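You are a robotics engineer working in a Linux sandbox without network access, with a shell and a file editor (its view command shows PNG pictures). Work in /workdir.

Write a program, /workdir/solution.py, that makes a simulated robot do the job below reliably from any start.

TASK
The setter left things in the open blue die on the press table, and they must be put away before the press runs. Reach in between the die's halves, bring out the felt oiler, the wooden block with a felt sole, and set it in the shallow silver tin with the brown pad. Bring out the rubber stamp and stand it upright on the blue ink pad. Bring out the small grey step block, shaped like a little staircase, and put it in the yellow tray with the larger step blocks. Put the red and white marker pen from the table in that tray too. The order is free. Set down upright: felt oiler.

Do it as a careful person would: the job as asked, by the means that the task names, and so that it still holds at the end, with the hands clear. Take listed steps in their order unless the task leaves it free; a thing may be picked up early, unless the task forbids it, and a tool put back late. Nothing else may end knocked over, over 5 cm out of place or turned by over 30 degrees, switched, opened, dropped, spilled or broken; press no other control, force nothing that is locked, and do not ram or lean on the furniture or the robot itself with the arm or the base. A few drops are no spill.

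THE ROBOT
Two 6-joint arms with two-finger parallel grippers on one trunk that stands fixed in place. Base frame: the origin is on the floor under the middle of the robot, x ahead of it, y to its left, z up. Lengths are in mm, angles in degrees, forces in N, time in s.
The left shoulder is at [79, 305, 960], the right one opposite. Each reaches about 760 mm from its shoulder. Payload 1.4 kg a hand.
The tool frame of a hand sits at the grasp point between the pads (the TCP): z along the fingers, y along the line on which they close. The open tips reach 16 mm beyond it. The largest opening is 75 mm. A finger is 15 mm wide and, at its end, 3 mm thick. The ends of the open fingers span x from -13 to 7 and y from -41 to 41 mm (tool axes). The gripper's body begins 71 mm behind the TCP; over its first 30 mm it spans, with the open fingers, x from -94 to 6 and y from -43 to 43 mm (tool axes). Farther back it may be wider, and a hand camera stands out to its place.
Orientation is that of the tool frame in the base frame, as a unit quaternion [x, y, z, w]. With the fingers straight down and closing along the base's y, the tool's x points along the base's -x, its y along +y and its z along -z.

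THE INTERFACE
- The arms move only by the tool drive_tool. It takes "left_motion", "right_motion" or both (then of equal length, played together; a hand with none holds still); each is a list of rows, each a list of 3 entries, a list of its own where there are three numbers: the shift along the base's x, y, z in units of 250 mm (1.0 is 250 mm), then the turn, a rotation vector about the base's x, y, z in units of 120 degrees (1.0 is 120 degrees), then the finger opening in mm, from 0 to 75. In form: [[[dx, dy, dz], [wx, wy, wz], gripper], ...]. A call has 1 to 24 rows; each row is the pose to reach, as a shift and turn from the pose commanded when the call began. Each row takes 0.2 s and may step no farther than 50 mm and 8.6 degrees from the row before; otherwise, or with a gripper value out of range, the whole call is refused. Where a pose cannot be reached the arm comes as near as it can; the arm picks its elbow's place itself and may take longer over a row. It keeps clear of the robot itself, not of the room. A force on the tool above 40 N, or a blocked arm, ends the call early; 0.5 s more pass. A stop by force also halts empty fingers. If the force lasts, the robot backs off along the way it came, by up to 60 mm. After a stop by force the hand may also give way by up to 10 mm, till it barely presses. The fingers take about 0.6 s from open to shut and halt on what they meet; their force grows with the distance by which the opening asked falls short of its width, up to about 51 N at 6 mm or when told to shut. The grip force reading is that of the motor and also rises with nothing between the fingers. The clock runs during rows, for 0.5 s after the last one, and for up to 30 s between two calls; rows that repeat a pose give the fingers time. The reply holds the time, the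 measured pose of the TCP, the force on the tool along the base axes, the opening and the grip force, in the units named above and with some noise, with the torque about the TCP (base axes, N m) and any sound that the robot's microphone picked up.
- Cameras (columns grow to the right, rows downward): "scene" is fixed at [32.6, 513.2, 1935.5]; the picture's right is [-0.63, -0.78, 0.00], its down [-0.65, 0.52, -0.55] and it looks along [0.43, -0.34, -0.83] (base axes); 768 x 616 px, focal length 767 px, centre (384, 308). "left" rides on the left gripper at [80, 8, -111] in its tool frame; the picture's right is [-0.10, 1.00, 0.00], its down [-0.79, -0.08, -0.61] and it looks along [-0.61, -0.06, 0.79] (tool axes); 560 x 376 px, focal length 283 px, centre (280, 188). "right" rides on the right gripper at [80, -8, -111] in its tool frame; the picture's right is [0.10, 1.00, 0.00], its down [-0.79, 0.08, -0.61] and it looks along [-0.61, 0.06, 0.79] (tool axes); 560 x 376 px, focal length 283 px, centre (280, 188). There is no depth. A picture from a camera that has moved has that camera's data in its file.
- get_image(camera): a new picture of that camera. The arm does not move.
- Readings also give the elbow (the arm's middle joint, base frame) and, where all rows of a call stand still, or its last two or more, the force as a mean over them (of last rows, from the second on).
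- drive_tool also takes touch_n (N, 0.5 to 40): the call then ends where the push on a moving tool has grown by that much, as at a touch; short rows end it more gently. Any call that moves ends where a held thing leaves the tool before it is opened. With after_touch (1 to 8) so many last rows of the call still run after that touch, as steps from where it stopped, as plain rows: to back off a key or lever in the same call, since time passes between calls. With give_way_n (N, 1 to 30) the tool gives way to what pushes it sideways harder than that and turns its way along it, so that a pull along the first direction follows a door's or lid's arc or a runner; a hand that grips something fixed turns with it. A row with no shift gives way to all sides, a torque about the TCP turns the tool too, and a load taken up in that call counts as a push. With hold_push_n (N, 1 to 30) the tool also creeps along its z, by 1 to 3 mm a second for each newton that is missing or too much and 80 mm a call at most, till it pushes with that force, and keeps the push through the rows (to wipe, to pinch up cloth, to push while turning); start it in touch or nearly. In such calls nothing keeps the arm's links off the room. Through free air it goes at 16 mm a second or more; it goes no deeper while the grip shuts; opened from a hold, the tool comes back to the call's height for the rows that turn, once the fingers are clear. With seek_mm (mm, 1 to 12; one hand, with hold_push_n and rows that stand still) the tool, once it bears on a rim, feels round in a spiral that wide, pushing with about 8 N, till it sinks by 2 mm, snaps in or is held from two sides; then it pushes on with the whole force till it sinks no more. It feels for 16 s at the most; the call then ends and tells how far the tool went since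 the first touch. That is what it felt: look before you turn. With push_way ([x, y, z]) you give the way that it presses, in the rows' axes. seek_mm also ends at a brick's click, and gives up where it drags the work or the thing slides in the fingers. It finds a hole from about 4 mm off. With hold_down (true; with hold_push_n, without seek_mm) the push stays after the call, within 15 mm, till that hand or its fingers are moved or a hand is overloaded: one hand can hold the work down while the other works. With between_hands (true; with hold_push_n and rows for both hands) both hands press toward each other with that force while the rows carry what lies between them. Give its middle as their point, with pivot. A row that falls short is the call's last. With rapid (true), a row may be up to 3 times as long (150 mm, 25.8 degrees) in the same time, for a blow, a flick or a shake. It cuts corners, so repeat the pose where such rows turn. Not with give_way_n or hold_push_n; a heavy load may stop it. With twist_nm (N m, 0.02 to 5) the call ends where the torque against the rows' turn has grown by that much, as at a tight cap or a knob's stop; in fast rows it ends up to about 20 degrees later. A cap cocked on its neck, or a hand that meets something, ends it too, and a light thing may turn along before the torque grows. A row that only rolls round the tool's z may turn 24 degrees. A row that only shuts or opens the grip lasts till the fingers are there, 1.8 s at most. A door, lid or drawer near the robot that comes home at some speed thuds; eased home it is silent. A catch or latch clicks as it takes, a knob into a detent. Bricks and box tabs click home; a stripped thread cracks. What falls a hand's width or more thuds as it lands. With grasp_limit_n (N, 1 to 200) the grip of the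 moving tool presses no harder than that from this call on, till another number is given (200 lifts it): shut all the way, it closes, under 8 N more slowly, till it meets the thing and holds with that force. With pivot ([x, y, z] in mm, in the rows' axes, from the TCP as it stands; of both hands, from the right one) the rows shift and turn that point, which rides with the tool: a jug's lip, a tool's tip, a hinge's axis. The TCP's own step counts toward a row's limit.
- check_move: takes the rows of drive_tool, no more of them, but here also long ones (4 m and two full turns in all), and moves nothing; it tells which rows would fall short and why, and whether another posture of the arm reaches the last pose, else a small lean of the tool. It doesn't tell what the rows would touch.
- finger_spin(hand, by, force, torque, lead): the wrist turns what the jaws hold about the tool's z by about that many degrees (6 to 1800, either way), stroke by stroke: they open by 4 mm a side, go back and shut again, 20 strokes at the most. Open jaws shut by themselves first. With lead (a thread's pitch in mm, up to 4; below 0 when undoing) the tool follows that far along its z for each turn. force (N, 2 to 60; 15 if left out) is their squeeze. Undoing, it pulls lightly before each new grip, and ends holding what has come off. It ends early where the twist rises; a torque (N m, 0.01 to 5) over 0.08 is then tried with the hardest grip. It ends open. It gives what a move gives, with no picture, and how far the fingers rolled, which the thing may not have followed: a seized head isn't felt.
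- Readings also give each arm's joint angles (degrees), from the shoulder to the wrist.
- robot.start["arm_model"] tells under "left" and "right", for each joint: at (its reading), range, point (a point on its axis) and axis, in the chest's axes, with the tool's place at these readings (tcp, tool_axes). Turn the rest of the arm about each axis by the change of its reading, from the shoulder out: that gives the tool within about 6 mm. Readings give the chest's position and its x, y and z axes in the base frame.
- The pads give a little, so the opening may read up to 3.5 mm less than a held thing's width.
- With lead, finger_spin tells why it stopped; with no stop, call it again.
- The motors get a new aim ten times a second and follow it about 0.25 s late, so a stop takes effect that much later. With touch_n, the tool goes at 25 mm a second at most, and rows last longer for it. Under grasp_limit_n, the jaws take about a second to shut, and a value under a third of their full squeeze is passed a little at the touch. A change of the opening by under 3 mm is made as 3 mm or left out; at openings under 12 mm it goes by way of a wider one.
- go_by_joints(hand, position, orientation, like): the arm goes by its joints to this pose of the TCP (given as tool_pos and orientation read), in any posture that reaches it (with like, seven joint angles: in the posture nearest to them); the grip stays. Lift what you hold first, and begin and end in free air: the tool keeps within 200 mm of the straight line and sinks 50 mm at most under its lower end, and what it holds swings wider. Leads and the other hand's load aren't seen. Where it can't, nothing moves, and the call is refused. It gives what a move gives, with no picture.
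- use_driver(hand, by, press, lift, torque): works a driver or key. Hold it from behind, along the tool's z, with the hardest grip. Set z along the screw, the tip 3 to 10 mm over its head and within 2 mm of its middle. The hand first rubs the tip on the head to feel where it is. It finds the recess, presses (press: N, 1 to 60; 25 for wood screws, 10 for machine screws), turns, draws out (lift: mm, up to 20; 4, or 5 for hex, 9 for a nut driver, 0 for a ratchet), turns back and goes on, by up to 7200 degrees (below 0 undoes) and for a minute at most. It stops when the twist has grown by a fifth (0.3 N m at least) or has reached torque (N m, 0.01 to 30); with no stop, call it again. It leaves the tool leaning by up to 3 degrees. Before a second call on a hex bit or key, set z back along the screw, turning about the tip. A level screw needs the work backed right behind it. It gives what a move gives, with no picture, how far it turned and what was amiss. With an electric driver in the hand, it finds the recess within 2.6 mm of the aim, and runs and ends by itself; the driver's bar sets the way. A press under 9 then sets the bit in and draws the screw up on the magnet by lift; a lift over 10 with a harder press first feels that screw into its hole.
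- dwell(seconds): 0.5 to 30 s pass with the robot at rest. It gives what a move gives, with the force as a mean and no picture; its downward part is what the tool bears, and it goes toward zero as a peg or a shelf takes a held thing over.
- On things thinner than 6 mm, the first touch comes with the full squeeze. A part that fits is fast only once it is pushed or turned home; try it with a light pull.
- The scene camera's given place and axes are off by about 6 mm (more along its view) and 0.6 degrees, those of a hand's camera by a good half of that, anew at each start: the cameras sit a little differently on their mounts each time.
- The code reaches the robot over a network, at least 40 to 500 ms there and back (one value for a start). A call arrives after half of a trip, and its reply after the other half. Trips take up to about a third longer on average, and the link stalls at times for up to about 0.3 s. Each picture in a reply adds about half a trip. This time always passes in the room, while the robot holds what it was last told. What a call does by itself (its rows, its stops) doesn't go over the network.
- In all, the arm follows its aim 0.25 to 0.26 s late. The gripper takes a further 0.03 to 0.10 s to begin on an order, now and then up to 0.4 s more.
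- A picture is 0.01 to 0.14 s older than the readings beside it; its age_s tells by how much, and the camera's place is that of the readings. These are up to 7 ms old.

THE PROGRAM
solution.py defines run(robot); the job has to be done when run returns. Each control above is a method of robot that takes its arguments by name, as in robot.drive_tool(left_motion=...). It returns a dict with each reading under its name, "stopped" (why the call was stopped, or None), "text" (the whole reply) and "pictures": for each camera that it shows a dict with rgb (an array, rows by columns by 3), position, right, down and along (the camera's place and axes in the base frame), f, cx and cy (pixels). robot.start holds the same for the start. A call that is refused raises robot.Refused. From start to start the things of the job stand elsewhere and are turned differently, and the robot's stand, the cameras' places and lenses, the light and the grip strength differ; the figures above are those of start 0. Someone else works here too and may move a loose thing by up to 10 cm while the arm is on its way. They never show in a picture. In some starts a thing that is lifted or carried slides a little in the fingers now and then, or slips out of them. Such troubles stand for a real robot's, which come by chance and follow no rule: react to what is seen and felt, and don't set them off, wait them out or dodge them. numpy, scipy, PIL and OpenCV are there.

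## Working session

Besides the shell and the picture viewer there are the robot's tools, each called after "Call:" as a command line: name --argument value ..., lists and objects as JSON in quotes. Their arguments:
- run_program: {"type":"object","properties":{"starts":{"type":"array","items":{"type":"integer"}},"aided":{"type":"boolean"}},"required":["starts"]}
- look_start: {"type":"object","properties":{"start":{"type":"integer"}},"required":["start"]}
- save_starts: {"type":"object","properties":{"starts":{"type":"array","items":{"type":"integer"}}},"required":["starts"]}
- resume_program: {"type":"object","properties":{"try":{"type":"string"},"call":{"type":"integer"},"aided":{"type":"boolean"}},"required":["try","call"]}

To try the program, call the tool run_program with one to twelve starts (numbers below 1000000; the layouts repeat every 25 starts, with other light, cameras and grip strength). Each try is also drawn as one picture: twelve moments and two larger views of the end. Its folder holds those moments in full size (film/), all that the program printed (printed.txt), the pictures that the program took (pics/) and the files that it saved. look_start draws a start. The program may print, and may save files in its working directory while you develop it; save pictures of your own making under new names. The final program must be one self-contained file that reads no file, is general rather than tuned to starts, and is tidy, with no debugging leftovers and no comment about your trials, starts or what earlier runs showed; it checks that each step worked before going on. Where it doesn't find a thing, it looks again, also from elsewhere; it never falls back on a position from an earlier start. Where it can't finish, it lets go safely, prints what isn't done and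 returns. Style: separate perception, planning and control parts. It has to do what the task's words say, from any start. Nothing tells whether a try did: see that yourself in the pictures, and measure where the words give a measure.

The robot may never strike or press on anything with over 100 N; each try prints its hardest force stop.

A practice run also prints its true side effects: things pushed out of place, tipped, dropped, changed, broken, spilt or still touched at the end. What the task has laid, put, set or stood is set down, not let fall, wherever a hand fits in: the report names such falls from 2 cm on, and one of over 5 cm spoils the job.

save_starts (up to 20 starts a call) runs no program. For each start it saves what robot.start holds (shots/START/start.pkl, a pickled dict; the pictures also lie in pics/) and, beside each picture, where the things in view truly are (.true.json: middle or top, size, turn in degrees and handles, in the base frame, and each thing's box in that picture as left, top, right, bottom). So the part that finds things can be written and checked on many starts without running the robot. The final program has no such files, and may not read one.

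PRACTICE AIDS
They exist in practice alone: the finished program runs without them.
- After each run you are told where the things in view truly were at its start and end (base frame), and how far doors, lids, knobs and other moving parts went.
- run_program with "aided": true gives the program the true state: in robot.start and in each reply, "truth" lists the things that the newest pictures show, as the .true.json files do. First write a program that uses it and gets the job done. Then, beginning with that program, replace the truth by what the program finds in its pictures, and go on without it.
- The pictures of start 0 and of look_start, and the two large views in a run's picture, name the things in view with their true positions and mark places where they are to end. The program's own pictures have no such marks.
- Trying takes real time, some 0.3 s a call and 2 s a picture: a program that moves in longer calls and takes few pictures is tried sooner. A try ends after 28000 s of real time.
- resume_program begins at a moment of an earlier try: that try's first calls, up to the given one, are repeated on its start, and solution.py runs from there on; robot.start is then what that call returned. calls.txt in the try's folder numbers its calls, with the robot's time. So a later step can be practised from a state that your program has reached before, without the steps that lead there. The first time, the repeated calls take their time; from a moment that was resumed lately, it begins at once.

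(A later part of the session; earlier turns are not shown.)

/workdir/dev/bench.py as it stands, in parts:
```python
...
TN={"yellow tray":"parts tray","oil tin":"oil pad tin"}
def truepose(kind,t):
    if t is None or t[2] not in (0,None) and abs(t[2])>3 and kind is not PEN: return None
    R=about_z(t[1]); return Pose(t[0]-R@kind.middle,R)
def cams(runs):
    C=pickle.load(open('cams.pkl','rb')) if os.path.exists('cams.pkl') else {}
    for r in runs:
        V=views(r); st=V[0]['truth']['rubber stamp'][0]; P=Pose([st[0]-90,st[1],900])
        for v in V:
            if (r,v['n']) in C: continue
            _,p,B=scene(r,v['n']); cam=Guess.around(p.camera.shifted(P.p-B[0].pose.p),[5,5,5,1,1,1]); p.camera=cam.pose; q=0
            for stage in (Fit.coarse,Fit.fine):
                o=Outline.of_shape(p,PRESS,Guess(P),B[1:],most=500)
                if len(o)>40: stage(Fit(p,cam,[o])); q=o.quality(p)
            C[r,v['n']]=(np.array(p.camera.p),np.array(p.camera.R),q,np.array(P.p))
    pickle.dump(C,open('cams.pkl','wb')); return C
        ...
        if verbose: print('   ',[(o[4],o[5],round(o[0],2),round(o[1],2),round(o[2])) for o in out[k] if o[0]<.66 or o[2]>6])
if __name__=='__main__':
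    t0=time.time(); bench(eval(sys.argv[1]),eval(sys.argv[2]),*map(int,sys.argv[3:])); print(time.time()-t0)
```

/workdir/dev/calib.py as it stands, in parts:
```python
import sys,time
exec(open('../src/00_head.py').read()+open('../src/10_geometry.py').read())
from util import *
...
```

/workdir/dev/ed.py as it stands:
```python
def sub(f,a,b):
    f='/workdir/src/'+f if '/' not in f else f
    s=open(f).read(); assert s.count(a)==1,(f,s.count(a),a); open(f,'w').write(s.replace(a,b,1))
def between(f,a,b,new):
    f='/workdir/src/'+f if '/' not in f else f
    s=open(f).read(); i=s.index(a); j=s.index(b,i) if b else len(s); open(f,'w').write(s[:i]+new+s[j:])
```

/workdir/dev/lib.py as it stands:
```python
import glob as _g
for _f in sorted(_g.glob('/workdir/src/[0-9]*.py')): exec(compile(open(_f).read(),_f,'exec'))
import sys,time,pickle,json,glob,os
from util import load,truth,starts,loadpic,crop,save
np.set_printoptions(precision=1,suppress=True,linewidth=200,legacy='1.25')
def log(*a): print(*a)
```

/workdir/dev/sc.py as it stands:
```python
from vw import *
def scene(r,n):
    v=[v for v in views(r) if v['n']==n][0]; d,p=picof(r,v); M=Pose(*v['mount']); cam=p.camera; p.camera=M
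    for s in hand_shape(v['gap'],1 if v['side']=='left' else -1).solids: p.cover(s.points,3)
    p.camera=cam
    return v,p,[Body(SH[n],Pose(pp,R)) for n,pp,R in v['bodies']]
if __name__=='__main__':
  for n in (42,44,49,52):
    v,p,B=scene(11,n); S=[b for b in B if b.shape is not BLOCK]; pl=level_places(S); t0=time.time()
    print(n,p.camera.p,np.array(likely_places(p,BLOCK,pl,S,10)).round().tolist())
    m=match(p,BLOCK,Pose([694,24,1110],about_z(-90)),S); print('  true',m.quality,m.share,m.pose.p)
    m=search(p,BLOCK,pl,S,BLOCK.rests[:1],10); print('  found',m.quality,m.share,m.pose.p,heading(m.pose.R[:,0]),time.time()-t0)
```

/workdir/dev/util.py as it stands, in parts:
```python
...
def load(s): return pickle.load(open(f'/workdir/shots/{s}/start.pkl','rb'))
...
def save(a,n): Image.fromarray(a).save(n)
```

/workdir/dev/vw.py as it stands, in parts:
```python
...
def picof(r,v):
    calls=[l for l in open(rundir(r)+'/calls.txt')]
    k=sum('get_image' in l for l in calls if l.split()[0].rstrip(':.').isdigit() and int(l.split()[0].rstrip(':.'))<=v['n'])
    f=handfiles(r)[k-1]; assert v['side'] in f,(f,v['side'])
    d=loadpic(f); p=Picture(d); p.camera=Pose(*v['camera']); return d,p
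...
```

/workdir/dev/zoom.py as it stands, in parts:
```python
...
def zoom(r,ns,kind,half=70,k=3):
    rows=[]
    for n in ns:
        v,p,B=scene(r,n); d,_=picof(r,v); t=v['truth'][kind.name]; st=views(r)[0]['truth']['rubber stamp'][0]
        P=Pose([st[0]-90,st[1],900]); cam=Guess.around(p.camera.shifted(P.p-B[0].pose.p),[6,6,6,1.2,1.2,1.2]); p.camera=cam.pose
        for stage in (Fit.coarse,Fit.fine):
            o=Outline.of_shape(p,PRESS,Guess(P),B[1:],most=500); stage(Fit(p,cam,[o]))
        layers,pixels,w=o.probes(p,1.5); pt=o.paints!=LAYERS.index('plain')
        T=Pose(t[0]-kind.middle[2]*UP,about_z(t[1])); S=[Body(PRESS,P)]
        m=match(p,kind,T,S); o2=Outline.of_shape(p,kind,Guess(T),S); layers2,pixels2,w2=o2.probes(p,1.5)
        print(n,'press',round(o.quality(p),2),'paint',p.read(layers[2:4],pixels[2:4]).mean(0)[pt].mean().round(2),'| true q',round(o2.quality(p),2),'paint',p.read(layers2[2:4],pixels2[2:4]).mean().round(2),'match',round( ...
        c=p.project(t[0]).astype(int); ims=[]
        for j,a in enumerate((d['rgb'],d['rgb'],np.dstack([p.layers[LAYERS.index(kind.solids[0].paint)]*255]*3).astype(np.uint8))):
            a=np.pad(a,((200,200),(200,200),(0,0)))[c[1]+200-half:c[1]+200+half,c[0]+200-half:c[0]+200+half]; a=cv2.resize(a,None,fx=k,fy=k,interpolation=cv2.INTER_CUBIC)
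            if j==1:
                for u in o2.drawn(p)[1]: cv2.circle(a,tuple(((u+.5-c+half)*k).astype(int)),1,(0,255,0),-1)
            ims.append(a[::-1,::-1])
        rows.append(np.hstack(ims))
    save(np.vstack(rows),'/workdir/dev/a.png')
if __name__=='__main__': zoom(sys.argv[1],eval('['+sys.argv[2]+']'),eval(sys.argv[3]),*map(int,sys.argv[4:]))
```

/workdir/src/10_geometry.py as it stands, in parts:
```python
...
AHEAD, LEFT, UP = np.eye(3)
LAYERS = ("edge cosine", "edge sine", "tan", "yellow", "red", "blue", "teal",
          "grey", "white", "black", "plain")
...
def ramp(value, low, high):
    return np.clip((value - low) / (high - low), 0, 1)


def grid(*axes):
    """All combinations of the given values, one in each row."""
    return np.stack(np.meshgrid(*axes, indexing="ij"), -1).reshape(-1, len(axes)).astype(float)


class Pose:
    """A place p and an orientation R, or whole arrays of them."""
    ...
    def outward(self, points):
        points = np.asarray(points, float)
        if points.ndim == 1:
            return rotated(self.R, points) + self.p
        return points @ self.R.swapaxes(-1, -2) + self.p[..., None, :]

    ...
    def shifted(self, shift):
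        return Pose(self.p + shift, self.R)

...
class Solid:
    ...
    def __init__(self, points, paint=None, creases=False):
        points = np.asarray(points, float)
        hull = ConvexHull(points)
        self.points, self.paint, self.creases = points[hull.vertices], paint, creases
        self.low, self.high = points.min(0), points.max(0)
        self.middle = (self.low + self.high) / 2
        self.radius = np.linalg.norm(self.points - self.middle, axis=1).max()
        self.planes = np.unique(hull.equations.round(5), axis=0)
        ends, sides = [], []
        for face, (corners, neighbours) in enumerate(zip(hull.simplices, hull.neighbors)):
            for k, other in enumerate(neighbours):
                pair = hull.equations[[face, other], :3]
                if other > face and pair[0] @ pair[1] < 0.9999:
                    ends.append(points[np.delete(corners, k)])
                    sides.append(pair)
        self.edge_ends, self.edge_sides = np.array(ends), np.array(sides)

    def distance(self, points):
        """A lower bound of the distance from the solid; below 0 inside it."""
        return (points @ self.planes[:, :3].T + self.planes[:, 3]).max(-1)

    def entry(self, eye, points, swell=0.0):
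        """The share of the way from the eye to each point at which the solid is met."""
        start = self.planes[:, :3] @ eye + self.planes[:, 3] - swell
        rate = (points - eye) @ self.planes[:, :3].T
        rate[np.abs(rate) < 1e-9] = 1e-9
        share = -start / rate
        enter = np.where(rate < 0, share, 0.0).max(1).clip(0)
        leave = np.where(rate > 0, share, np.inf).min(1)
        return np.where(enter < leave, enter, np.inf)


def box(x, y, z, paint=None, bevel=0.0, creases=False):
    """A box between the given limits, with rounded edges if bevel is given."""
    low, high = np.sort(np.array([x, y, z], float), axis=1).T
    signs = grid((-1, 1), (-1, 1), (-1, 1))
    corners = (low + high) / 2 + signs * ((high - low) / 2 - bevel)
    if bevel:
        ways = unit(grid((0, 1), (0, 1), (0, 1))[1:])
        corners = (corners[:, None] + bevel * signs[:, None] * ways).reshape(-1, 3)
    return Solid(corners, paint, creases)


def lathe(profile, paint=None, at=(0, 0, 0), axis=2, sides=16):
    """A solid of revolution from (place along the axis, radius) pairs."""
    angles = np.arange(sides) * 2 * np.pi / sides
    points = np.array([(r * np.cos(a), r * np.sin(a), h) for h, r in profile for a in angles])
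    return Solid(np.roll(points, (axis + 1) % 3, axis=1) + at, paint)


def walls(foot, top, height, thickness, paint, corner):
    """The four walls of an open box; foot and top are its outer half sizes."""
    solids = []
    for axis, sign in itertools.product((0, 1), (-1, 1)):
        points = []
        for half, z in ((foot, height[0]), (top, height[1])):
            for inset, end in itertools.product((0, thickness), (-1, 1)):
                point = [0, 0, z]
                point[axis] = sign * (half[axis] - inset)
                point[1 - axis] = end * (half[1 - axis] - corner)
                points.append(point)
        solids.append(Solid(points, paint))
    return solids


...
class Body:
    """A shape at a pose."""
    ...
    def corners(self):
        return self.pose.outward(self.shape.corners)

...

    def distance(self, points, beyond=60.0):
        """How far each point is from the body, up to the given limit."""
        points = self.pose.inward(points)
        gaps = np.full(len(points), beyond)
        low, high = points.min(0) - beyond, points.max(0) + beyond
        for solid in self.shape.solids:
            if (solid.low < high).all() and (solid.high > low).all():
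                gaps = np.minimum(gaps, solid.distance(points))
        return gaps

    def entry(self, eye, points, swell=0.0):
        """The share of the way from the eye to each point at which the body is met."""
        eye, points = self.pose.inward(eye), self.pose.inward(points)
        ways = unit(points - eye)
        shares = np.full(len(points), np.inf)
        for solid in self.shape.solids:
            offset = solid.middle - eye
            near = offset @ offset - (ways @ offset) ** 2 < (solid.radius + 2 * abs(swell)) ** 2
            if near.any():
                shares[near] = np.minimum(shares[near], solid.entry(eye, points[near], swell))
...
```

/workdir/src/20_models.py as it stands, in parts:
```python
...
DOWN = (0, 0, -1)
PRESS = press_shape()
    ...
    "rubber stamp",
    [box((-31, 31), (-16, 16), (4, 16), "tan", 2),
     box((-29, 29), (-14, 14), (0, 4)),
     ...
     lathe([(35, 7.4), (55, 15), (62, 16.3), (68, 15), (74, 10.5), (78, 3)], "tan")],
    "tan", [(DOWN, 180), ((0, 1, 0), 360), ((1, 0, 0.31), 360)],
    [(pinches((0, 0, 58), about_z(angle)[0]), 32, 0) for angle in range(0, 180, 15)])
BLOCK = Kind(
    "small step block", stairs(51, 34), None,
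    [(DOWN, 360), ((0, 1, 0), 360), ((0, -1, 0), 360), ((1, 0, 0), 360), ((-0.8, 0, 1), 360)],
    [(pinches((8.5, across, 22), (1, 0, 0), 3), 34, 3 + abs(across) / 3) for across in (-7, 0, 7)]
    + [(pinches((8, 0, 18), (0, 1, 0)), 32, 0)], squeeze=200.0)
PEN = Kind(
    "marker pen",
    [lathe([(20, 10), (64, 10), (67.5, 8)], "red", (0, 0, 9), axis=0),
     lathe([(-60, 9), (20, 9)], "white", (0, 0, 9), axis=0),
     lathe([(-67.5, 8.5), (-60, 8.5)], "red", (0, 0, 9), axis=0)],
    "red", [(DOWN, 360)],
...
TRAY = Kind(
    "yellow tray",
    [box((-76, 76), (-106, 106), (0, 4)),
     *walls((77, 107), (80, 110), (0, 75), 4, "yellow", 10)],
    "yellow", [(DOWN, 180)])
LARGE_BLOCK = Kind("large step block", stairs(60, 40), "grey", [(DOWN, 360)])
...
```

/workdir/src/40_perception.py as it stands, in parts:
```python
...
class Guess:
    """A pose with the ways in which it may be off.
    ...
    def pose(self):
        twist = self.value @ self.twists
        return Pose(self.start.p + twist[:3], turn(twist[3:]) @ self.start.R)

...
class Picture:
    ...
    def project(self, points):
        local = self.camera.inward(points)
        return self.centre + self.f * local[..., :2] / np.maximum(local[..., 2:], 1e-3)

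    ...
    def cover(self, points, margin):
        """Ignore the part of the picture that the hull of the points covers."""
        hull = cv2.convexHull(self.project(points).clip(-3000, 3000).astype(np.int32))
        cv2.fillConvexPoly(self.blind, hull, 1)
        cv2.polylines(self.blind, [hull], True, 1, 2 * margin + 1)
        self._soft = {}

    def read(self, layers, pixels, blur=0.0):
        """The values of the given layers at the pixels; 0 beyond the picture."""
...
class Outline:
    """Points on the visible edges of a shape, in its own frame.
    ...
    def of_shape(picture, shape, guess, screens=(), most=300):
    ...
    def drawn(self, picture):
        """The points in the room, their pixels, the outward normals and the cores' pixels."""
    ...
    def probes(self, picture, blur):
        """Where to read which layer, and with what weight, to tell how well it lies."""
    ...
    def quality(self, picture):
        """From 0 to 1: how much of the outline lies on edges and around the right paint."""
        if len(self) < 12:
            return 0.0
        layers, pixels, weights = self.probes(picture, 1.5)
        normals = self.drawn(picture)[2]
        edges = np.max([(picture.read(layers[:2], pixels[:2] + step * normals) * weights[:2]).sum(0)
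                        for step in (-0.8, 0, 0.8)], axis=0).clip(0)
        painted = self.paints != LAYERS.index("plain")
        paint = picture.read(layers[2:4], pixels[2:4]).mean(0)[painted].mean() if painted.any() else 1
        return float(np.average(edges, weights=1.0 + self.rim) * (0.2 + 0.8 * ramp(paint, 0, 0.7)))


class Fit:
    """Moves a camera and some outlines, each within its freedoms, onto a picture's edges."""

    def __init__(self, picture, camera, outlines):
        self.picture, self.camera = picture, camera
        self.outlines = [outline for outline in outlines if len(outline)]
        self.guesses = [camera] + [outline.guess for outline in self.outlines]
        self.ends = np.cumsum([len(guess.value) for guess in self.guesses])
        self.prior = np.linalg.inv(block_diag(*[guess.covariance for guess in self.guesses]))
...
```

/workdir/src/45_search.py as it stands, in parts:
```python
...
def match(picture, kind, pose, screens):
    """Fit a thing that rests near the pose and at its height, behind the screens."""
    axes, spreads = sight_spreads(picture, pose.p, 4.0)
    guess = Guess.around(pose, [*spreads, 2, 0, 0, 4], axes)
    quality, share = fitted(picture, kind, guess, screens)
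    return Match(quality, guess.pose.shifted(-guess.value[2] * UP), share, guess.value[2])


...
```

```bash
cd /workdir/dev; export OMP_NUM_THREADS=1 OPENBLAS_NUM_THREADS=1; python - <<'E'
from ed import *
f='10_geometry.py'
sub(f,'''        self.planes = np.unique(hull.equations.round(5), axis=0)
''','''        planes = np.unique(hull.equations.round(5) + 0.0, axis=0).astype(np.float32)
        self.normals, self.offsets = planes[:, :3].copy(), planes[:, 3:].copy()
''')
between(f,'''    def distance(self, points):
        """A lower''','''def box(''','''    def distance(self, points):
        """A lower bound of each point's distance from the solid; below 0 inside it."""
        return (self.normals @ points.T + self.offsets).max(0)

    def entry(self, eye, points, swell=0.0):
        """The share of the way from the eye to each point at which the solid is met."""
        start = self.normals @ eye[:, None] + self.offsets - swell
        rate = self.normals @ (points - eye).T
        rate[np.abs(rate) < 1e-9] = 1e-9
        share = -start / rate
        enter = np.where(rate < 0, share, 0.0).max(0).clip(0)
        leave = np.where(rate > 0, share, np.inf).min(0)
        return np.where(enter < leave, enter, np.inf)


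''')
between(f,'''    def distance(self, points, beyond=60.0):''','''    def entry(self, eye, points, swell=0.0):
        """The share of the way from the eye to each point at which the body''','''    def distance(self, points, beyond=60.0):
        """How far each point is from the body, up to the given limit."""
        def box_distance(low, high):
            return np.maximum(np.float32(low)[:, None] - local, local - np.float32(high)[:, None]).max(0)

        gaps = np.full(len(points), beyond, np.float32)
        local = np.float32(self.pose.R.T) @ np.float32(points).T - np.float32(self.pose.p @ self.pose.R)[:, None]
        near = np.flatnonzero(box_distance(self.shape.corners.min(0), self.shape.corners.max(0)) < beyond)
        if len(near):
            local, least = np.take(local, near, axis=1), gaps[near]
            low, high = local.min(1) - beyond, local.max(1) + beyond
            for solid in self.shape.solids:
                if (solid.low < high).all() and (solid.high > low).all():
                    close = np.flatnonzero(box_distance(solid.low, solid.high) < least)
                    least[close] = np.minimum(least[close], solid.distance(np.take(local, close, axis=1).T))
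            gaps[near] = least
        return gaps

''')
sub(f,'''    """The four walls of an open box; foot and top are its outer half sizes."""
    solids = []
''','''    """The walls and corner posts of an open box; foot and top are its outer half sizes."""
    solids = [box(*[(sign * (half - corner - 1), sign * (half + 1)) for sign, half in zip(signs, top)],
                  (height[0] - 1, height[1] + 1)) for signs in grid((-1, 1), (-1, 1))]
''')
f='20_models.py'
between(f,'''    [box((-31, 31), (-16, 16), (4, 16), "tan", 2),''','''    "tan", [(DOWN, 180), ((0, 1, 0), 360), ((1, 0, 0.31)''','''    [lathe([(32, 6), (55, 15.4), (62, 16.5), (68, 15.3), (74, 10.5), (77.5, 3)], "tan"),
     lathe([(12, 8.6), (42, 7.2)], "tan"),
     box((-30.5, 30.5), (-15.5, 15.5), (4, 16), "tan", creases=True),
     box((-29, 29), (-14, 14), (0, 6), "plain")],
''')
f='40_perception.py'
between(f,'''        painted = self.paints != LAYERS''','''class Fit:''','''        found, painted = picture.read(layers[2:4], pixels[2:4]).mean(0), self.paints != LAYERS.index("plain")
        for paint in np.unique(self.paints):
            chosen = self.paints == paint
            found[chosen] = np.sort(found[chosen])[chosen.sum() // 3:].mean()
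        paint = found[painted].mean() if painted.any() else 1
        return float(np.average(edges, weights=1.0 + self.rim) * (0.2 + 0.8 * ramp(paint, 0, 0.7)))


''')
sub(f,'''"""From 0 to 1: how much of the outline lies on edges and around the right paint."""''','''"""From 0 to 1: how much of the outline lies on edges and around the right paints.

        A third of each paint may be missing, under glare, shade or a label.
        """''')
E
timeout 550 python bench.py "['12:4','12:2','11']" "LOOSE"; python - <<'E'
from sc import *
v,p,B=scene('12:4',174); X=np.random.default_rng(0).uniform([200,-600,900],[800,200,1400],(200000,3))
t0=time.time(); [b.distance(X,80.) for b in B]; print(time.time()-t0)
E
```

```text
yellow tray 16 q pct10/50 [75.2 83. ] good 0.94 err50/90 [ 5.8 11.2] ang [0.5 0.9]
    [('12:4', 49, 0.82, 0.53, 7), ('12:4', 74, 0.58, 0.46, 6), ('12:4', 76, 0.8, 0.58, 11), ('12:4', 91, 0.75, 0.48, 12), ('12:2', 13, 0.9, 0.68, 6), ('12:2', 15, 0.92, 0.43, 11), ('11', 15, 0.84, 0.51, 9), ('11', 17, 0.91, 0.43, 10)]
ink pad 6 q pct10/50 [69.2 77. ] good 1.0 err50/90 [3.1 5.6] ang [0.4 0.8]
    [('12:4', 140, 0.64, 0.3, 2)]
oil tin 18 q pct10/50 [54.  94.2] good 0.83 err50/90 [3.7 5.7] ang [0.5 1. ]
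    [('12:4', 127, 0.48, 1.0, 4), ('12:2', 145, 0.26, 0.32, 6), ('12:2', 183, 0.9, 0.99, 6), ('11', 40, 0.57, 1.0, 5)]
marker pen 11 q pct10/50 [86.7 90.6] good 0.91 err50/90 [3.6 7.2] ang [0.3 1. ]
    [('12:4', 49, 0.91, 0.71, 7), ('12:2', 40, 0.56, 0.33, 9)]
felt oiler 18 q pct10/50 [74.7 86.7] good 1.0 err50/90 [3.8 6.9] ang [2.  4.3]
    [('12:4', 93, 0.75, 0.65, 7), ('12:2', 47, 0.73, 1.0, 7), ('11', 42, 0.76, 1.0, 9), ('11', 49, 0.88, 0.77, 7)]
rubber stamp 37 q pct10/50 [63.3 74. ] good 0.92 err50/90 [2.3 5.7] ang [1.9 3.8]
    [('12:4', 35, 0.52, 0.33, 3), ('12:4', 76, 0.63, 0.77, 1), ('12:4', 165, 0.62, 0.21, 10), ('12:4', 185, 0.71, 1.0, 8), ('12:2', 47, 0.75, 0.97, 7), ('12:2', 100, 0.63, 0.73, 5), ('12:2', 155, 0.62, 0.72, 6)]
small step block 22 q pct10/50 [61.5 76. ] good 0.82 err50/90 [3.7 8.6] ang [1.4 3.6]
    [('12:4', 35, 0.36, 0.38, 6), ('12:4', 52, 0.53, 0.9, 9), ('12:4', 58, 0.64, 0.98, 0), ('12:4', 91, 0.83, 0.53, 11), ('12:2', 47, 0.61, 0.98, 6), ('12:2', 159, 0.62, 1.0, 4), ('11', 42, 0.73, 0.98, 10), ('11', 44, 0.62, 0.96, 1)]
28.440866708755493
0.2915928363800049
```

```bash
cd /workdir/dev; export OMP_NUM_THREADS=1 OPENBLAS_NUM_THREADS=1; cat > ed2.py <<'E'
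# draw per-point edge agreement after a match from the true pose
from bench import *
def show(items,k=2.,cols=2,half=None):
    C=pickle.load(open('cams.pkl','rb')); ims=[]
    for r,n,kind in items:
        v,p,B=scene(r,n); d,_=picof(r,v); cp,cR,q,Pp=C[r,n]
        if v['held']:
            p.camera=Pose(*v['mount'])
            for s in SH[v['held'][0]].solids: p.cover(Pose(*v['held'][1:]).outward(s.points),3)
        p.camera=Pose(cp,cR); B[0]=Body(PRESS,Pose(Pp))
        if kind is PRESS: P=B[0].pose; S=B[1:]; m=None
        else:
            T=truepose(kind,v['truth'][TN.get(kind.name,kind.name)]); S=[b for b in B if b.shape is not kind and not(kind is TRAY and b.shape in(LARGE_BLOCK,PEN,BLOCK))]
            m=match(p,kind,T,S); P=m.pose.shifted(m.rise*UP); print(r,n,round(m.quality,2),round(m.share,2),m.pose.p-T.p,round(m.rise,1))
        o=Outline.of_shape(p,kind,Guess(P),S); layers,pixels,w=o.probes(p,1.5); nr=o.drawn(p)[2]
        e=np.max([(p.read(layers[:2],pixels[:2]+s*nr)*w[:2]).sum(0) for s in(-.8,0,.8)],0).clip(0)
        a=((d['rgb']/255.)**.7*255).astype(np.uint8); c=np.zeros(2,int); kk=k
        if half:
            c=p.project(P.outward(kind.middle)).astype(int)-(half*3//2,half); a=np.pad(a,((400,400),(400,400),(0,0)))[c[1]+400:c[1]+400+2*half,c[0]+400:c[0]+400+3*half]
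        a=cv2.resize(a,None,fx=kk,fy=kk,interpolation=cv2.INTER_CUBIC)
        for u,x in zip(o.drawn(p)[1],e): cv2.circle(a,tuple(((u+.5-c)*kk).astype(int)),1 if k<2.5 else 2,(int(255*(1-x)),int(255*x),0),-1)
        a=np.ascontiguousarray(a[::-1,::-1]); cv2.putText(a,f'{r} {n} e{e.mean():.2f} q{o.quality(p):.2f}',(5,18),0,.6,(255,255,0)); ims.append(a)
    ims+=[0*ims[0]]*(-len(ims)%cols)
    save(np.vstack([np.hstack(ims[i:i+cols]) for i in range(0,len(ims),cols)]),'/workdir/dev/a.png')
if __name__=='__main__': show(*[eval(a) for a in sys.argv[1:]])
E
python ed2.py "[('12:4',74,TRAY),('12:4',174,PRESS),('12:2',100,STAMP),('12:4',58,BLOCK)]" 1.4
```

```text
12:4 74 0.58 0.46 [0.4 6.  0. ] 3.4
12:2 100 0.63 0.73 [ 1.5 -1.2  0. ] 0.7
12:4 58 0.63 0.96 [ 0.2 -0.5  0. ] -0.2
```

View /workdir/dev/a.png

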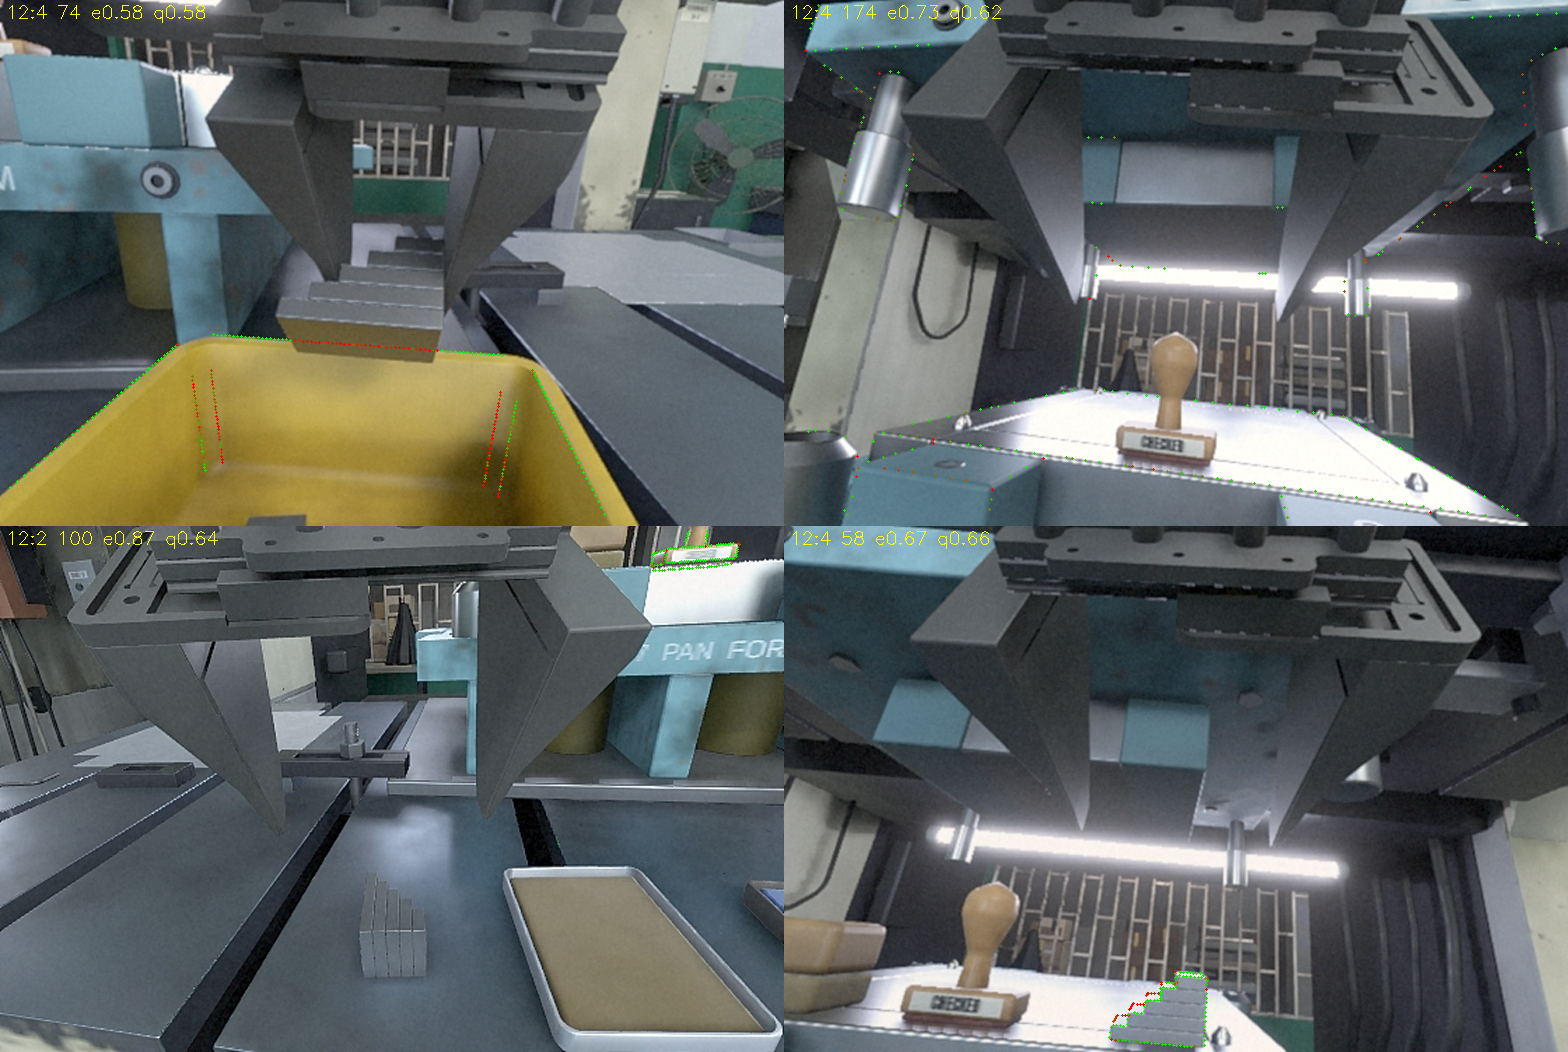

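```bash
cd /workdir/dev; export OMP_NUM_THREADS=1 OPENBLAS_NUM_THREADS=1; python - <<'E'
from ed import *
sub('10_geometry.py','''    solids = [box(*[(sign * (half - corner - 1), sign * (half + 1)) for sign, half in zip(signs, top)],
                  (height[0] - 1, height[1] + 1)) for signs in grid((-1, 1), (-1, 1))]
''','''    spans = np.c_[np.subtract(foot, corner + 1), np.add(top, 1)]
    solids = [box(x * spans[0], y * spans[1], np.add(height, (-1, 1))) for x, y in grid((-1, 1), (-1, 1))]
''')
E
grep -h "  grip [0-9]" ../runs/01[12]*/log.txt; grep -n "" ../runs/012_start4/log.txt | sed -n '145,200p' | cut -c1-220; python vw.py 12:4 74,76,78,112,140,32 2 1.3
```

```text
[26 69s]   grip 0.93 0.91 1 [-2.1 -0.9  3. ] [-0.7 -1.5 -0.6]
[29 82s]   grip 0.89 0.94 1 [-0.5  0.2  0.4] [-0.  -0.2  0.3]
[70 232s]   grip 0.83 0.94 6 [-18.2   0.8 -35.6] [ 0.6 53.3 -0.5]
[26 84s]   grip 0.86 0.78 1 [-5.4 -0.   5.2] [ 0.  -0.3  0.1]
[71 222s]   grip 0.75 0.96 9 [5.6 3.  5.6] [ 0.4 -1.7 -1.2]
[116 406s]   grip 0.75 1.0 9 [ 4.2 -3.6 -1.3] [-1.1 -3.3 -0.4]
[129 432s]   grip 0.83 1.0 1 [0.1 2.9 2.3] [ 1.8 -1.  -0.3]
[145 476s]   grip 0.8 1.0 1 [ 5.9 -0.1  3.5] [ 0.2 -3.  -0.7]
[169 552s]   grip 0.74 1.0 9 [-1.3 -0.2 -0.1] [-0.2 -0.3 -0.2]
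[32 116s]   grip 0.89 0.75 1 [-2.3  0.2  3. ] [-0.3  0.3  0.1]
[35 129s]   grip 0.88 0.75 1 [-0.1  0.1  0.3] [ 0.  -0.8 -0.1]
[37 136s]   grip 0.87 0.75 1 [-0.1  0.1 -0. ] [-0.   0.1 -0.2]
[74 284s]   grip 0.66 0.97 9 [-9.6  0.3  4.5] [ -0.1 -22.8  -0.2]
[76 292s]   grip 0.79 0.95 2 [ 8.  -0.1 -2. ] [-0.1 22.1 -0.1]
[78 302s]   grip 0.78 1.0 1 [-0.   0.   0.3] [ 0.2  0.5 -0. ]
[112 398s]   grip 0.46 0.93 9 [-2.4  1.1  1.9] [-0.2 -0.1  0.5]
[140 488s]   grip 0.91 0.85 1 [-1.1 -0.1 -3.8] [ 0.4 -0.5 -0.3]
145:[61 246s]     d r 6 [ 696.4 -336.9 1149.7] 77 F [-0.7 -0.2  1. ] gap 69.9 
146:[61 246s]   settled [ 1.4 -0.7  0. ] [-0.2 -0.5 -1.1]
147:[62 249s]     d r 6 [ 730.4 -341.4 1132.8] 84 F [-3.8 -0.2  0. ] gap 69.9 
148:[62 249s]   settled [ 0.   0.2 -0.8] [-0.3  0.1  0.3]
149:[62 249s]   grip small step block tool [ 730.4 -341.4 1132.8] true (array([ 740., -330., 1127.]), -90.0, 0) force [-3.8 -0.2  0. ]
150:[63 251s]     d r 3 [ 731.3 -340.7 1132.9] 84 F [-0.1  0.1  2.1] gap 33.8 
151:[63 251s]   gap 33.8 34
152:[64 253s]     d r 6 [ 732.5 -340.8 1135.2] 82 F [-9.  -0.2 -4.5] gap 33.8 held [0.7 2.3 2.6] z 1128.0 (-95.0, 3)
153:[65 255s]     d r 5 [ 731.4 -340.6 1136.8] 82 F [ 7.3 -0.9  1.4] gap 33.8 held [2.3 2.1 2.9] z 1128.0 (-95.0, 3)
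154:[66 257s]     d r 5 [ 732.3 -340.7 1138.8] 82 F [ 0.3 -1.  -1.9] gap 33.8 held [2.4 2.2 2.9] z 1130.0 (-95.0, 3)
155:[67 259s]     d r 5 [ 733.8 -341.  1143.7] 83 F [ 0.3  0.  -4.3] gap 33.8 held [2.4 2.6 3.2] z 1135.0 (-95.0, 2)
156:[68 261s]     d r 4 [ 733.8 -341.  1150.3] 84 F [-1.7  0.  -5.3] gap 33.8 held [3.1 2.6 3.2] z 1141.0 (-95.0, 1)
157:[69 264s]     d r 8 [ 670.1 -335.5 1176.2] 75 F [ 9.8 -0.7  1.9] gap 33.8 held [1.6 0.9 3.3] z 1167.0 (-95.0, 10)
158:[70 266s]     d r 4 [ 669.9 -334.  1170.9] 74 F [-2.8 -0.2 -4.3] gap 33.8 held [0.5 1.3 2.2] z 1163.0 (-95.0, 10)
159:[70 266s]   settled [ 2.1  0.2 -6.1] [-0.1  0.6 -0.1]
160:[70 266s]   placing 25.4 [ 500.7 -484.6  916.3] 0 [-26.3  28.1  83.7  34.7  81.5 -12.6]
161:[71 278s]     d r 14 [ 511.4 -404.8 1129.6] 58 F [ 4.6 -0.6  0.3] gap 33.8 held [-2.5  2.7  1.5] z 1124.0 (-111.0, 28)
162:[72 282s]     d r 14 [ 501.7 -491.1 1046.8] 37 F [-5.   3.1 -4.9] gap 33.8 held [-2.7  0.4  2.5] z 1038.0 (-100.0, 47)
163:[73 284s]     d r 5 [ 513.8 -495.1 1024. ] 35 F [-3.7  0.6 -3.3] gap 33.8 held [-2.4 -0.9  2.3] z 1015.0 (-99.0, 50)
164:[73 284s]   settled [-1.3 -0.4 -0.3] [-0.5  0.4 -0. ]
165:[74 284s]   grip 0.66 0.97 9 [-9.6  0.3  4.5] [ -0.1 -22.8  -0.2]
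166:[74 284s]   register 0.83 176 [-0.2 -0.  -0.2  0.  -0.3  0.2  0.9  0.9 -0.6]
167:[74 284s]   miss yellow tray 0.58 0.46
168:[74 284s]   see yellow tray 0.46 0.65
169:[74 284s]   view right True err [-0.4 -1.   2.2  0.3  1.  -6.9  6.8  9.3  1.4] []
170:[75 292s]     d r 13 [ 371.4 -441.8 1021.8] 39 F [ 1.7 -2.5 -2. ] gap 33.8 held [ 3.3 -1.8  3. ] z 1015.0 (-112.0, 46)
171:[75 292s]   settled [-1.2 -0.8  4.7] [ 0.4 -1.7 -1. ]
172:[76 292s]   grip 0.79 0.95 2 [ 8.  -0.1 -2. ] [-0.1 22.1 -0.1]
173:[76 292s]   register 0.74 262 [ 0.1 -0.3 -0.2  0.2  0.1  0.1 -0.6  1.   0.5]
174:[76 292s]   miss yellow tray 0.0 0.0
175:[76 292s]   see yellow tray 0.77 0.55
176:[76 292s]   see ink pad 0.82 0.06
177:[76 292s]   see marker pen 0.72 0.83
178:[76 292s]   large 0.57 0.75
179:[76 292s]   view right True err [-0.7 -2.2  3.9 -1.3  0.5 -7.3  7.3  7.1  0.8] [('tray', [-9.0, 2.0, 0.0]), ('pen', [-6.0, -1.0, 2.0])]
180:[77 302s]     d r 11 [ 397.4 -436.4 1050. ] 27 F [-4.2  1.9 -5.7] gap 33.8 held [-0.4  2.1 -2.9] z 1043.0 (-127.0, 58)
181:[77 302s]   settled [-2.5  0.6 -7.2] [ 1.9  1.2 -0. ]
182:[78 302s]   grip 0.78 1.0 1 [-0.   0.   0.3] [ 0.2  0.5 -0. ]
183:[78 302s]   register 0.83 223 [ 0.2 -0.2  0.1  0.3 -0.1 -0.3  0.5 -0.6  0.5]
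184:[78 302s]   see yellow tray 0.79 0.43
185:[78 302s]   see marker pen 0.87 1.0
186:[78 302s]   large 0.52 0.76
187:[78 302s]   view right True err [-0.9 -1.4  3.9 -2.3  0.4 -7.5  4.7  6.3  0.5] [('tray', [-2.0, -1.0, 0.0]), ('pen', [-1.0, -6.0, 2.0])]
188:[78 302s]   placing 29.3 [ 507.9 -478.8  916.3] 0 [-23.4  27.6  83.9  34.4  91.5   2.2]
189:[79 310s]     d r 12 [ 511.7 -488.7 1021.5] 33 F [-5.3  2.9 -6.2] gap 33.8 held [ 2.2  8.5 -5.5] z 1015.0 (-115.0, 53)
190:[80 312s]     d r 4 [ 514.2 -491.  1023.5] 34 F [ 1.6  0.8 -1.6] gap 33.8 held [ 2.7  7.7 -4.7] z 1016.0 (-114.0, 52)
191:[80 312s]   settled [-0.4 -0.2  1.6] [-0.2 -0.2 -0.3]
192:[81 314s]     d r 6 [ 513.5 -491.7  976.7] 33 F [ 6.1 -1.9 -0.8] gap 33.8 held [ 1.3  9.1 -4.7] z 970.0 (-114.0, 53)
193:[82 316s]     d r 4 [ 513.9 -491.8  979.3] 34 F [ 0.8 -0.2 -4.2] gap 33.8 held [ 0.8  8.6 -3.6] z 972.0 (-114.0, 52)
194:[83 317s]     d r 4 [ 514.6 -490.7  982. ] 34 F [ 3.  -1.4 -3.4] gap 33.8 held [ 0.9  7.3 -4.1] z 975.0 (-114.0, 52)
195:[83 317s]   settled [-0.9 -0.5  1.1] [-0.1 -0.  -0.1]
196:[84 321s]     d r 7 [ 512.2 -491.3  939.2] 35 F [ 4.  -0.5 -1.1] gap 33.8 held [-0.5  8.8 -2.9] z 932.0 (-114.0, 51)
197:[84 321s]   lower 2.1 [ 4.  -0.5 -1.1]
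198:[85 323s]     d r 4 [ 512.5 -492.   935.8] 35 F [ 0.5 -0.2 -1.5] gap 33.8 held [-0.9  7.6 -3.2] z 929.0 (-115.0, 51)
199:[85 323s]   lower -1.3 [ 0.5 -0.2 -1.5]
200:[86 325s]     d r 4 [ 514.3 -492.   933.4] 35 F [-3.6  2.  -1.4] gap 33.8 held [-1.4  7.6 -3.4] z 927.0 (-114.0, 51)
```

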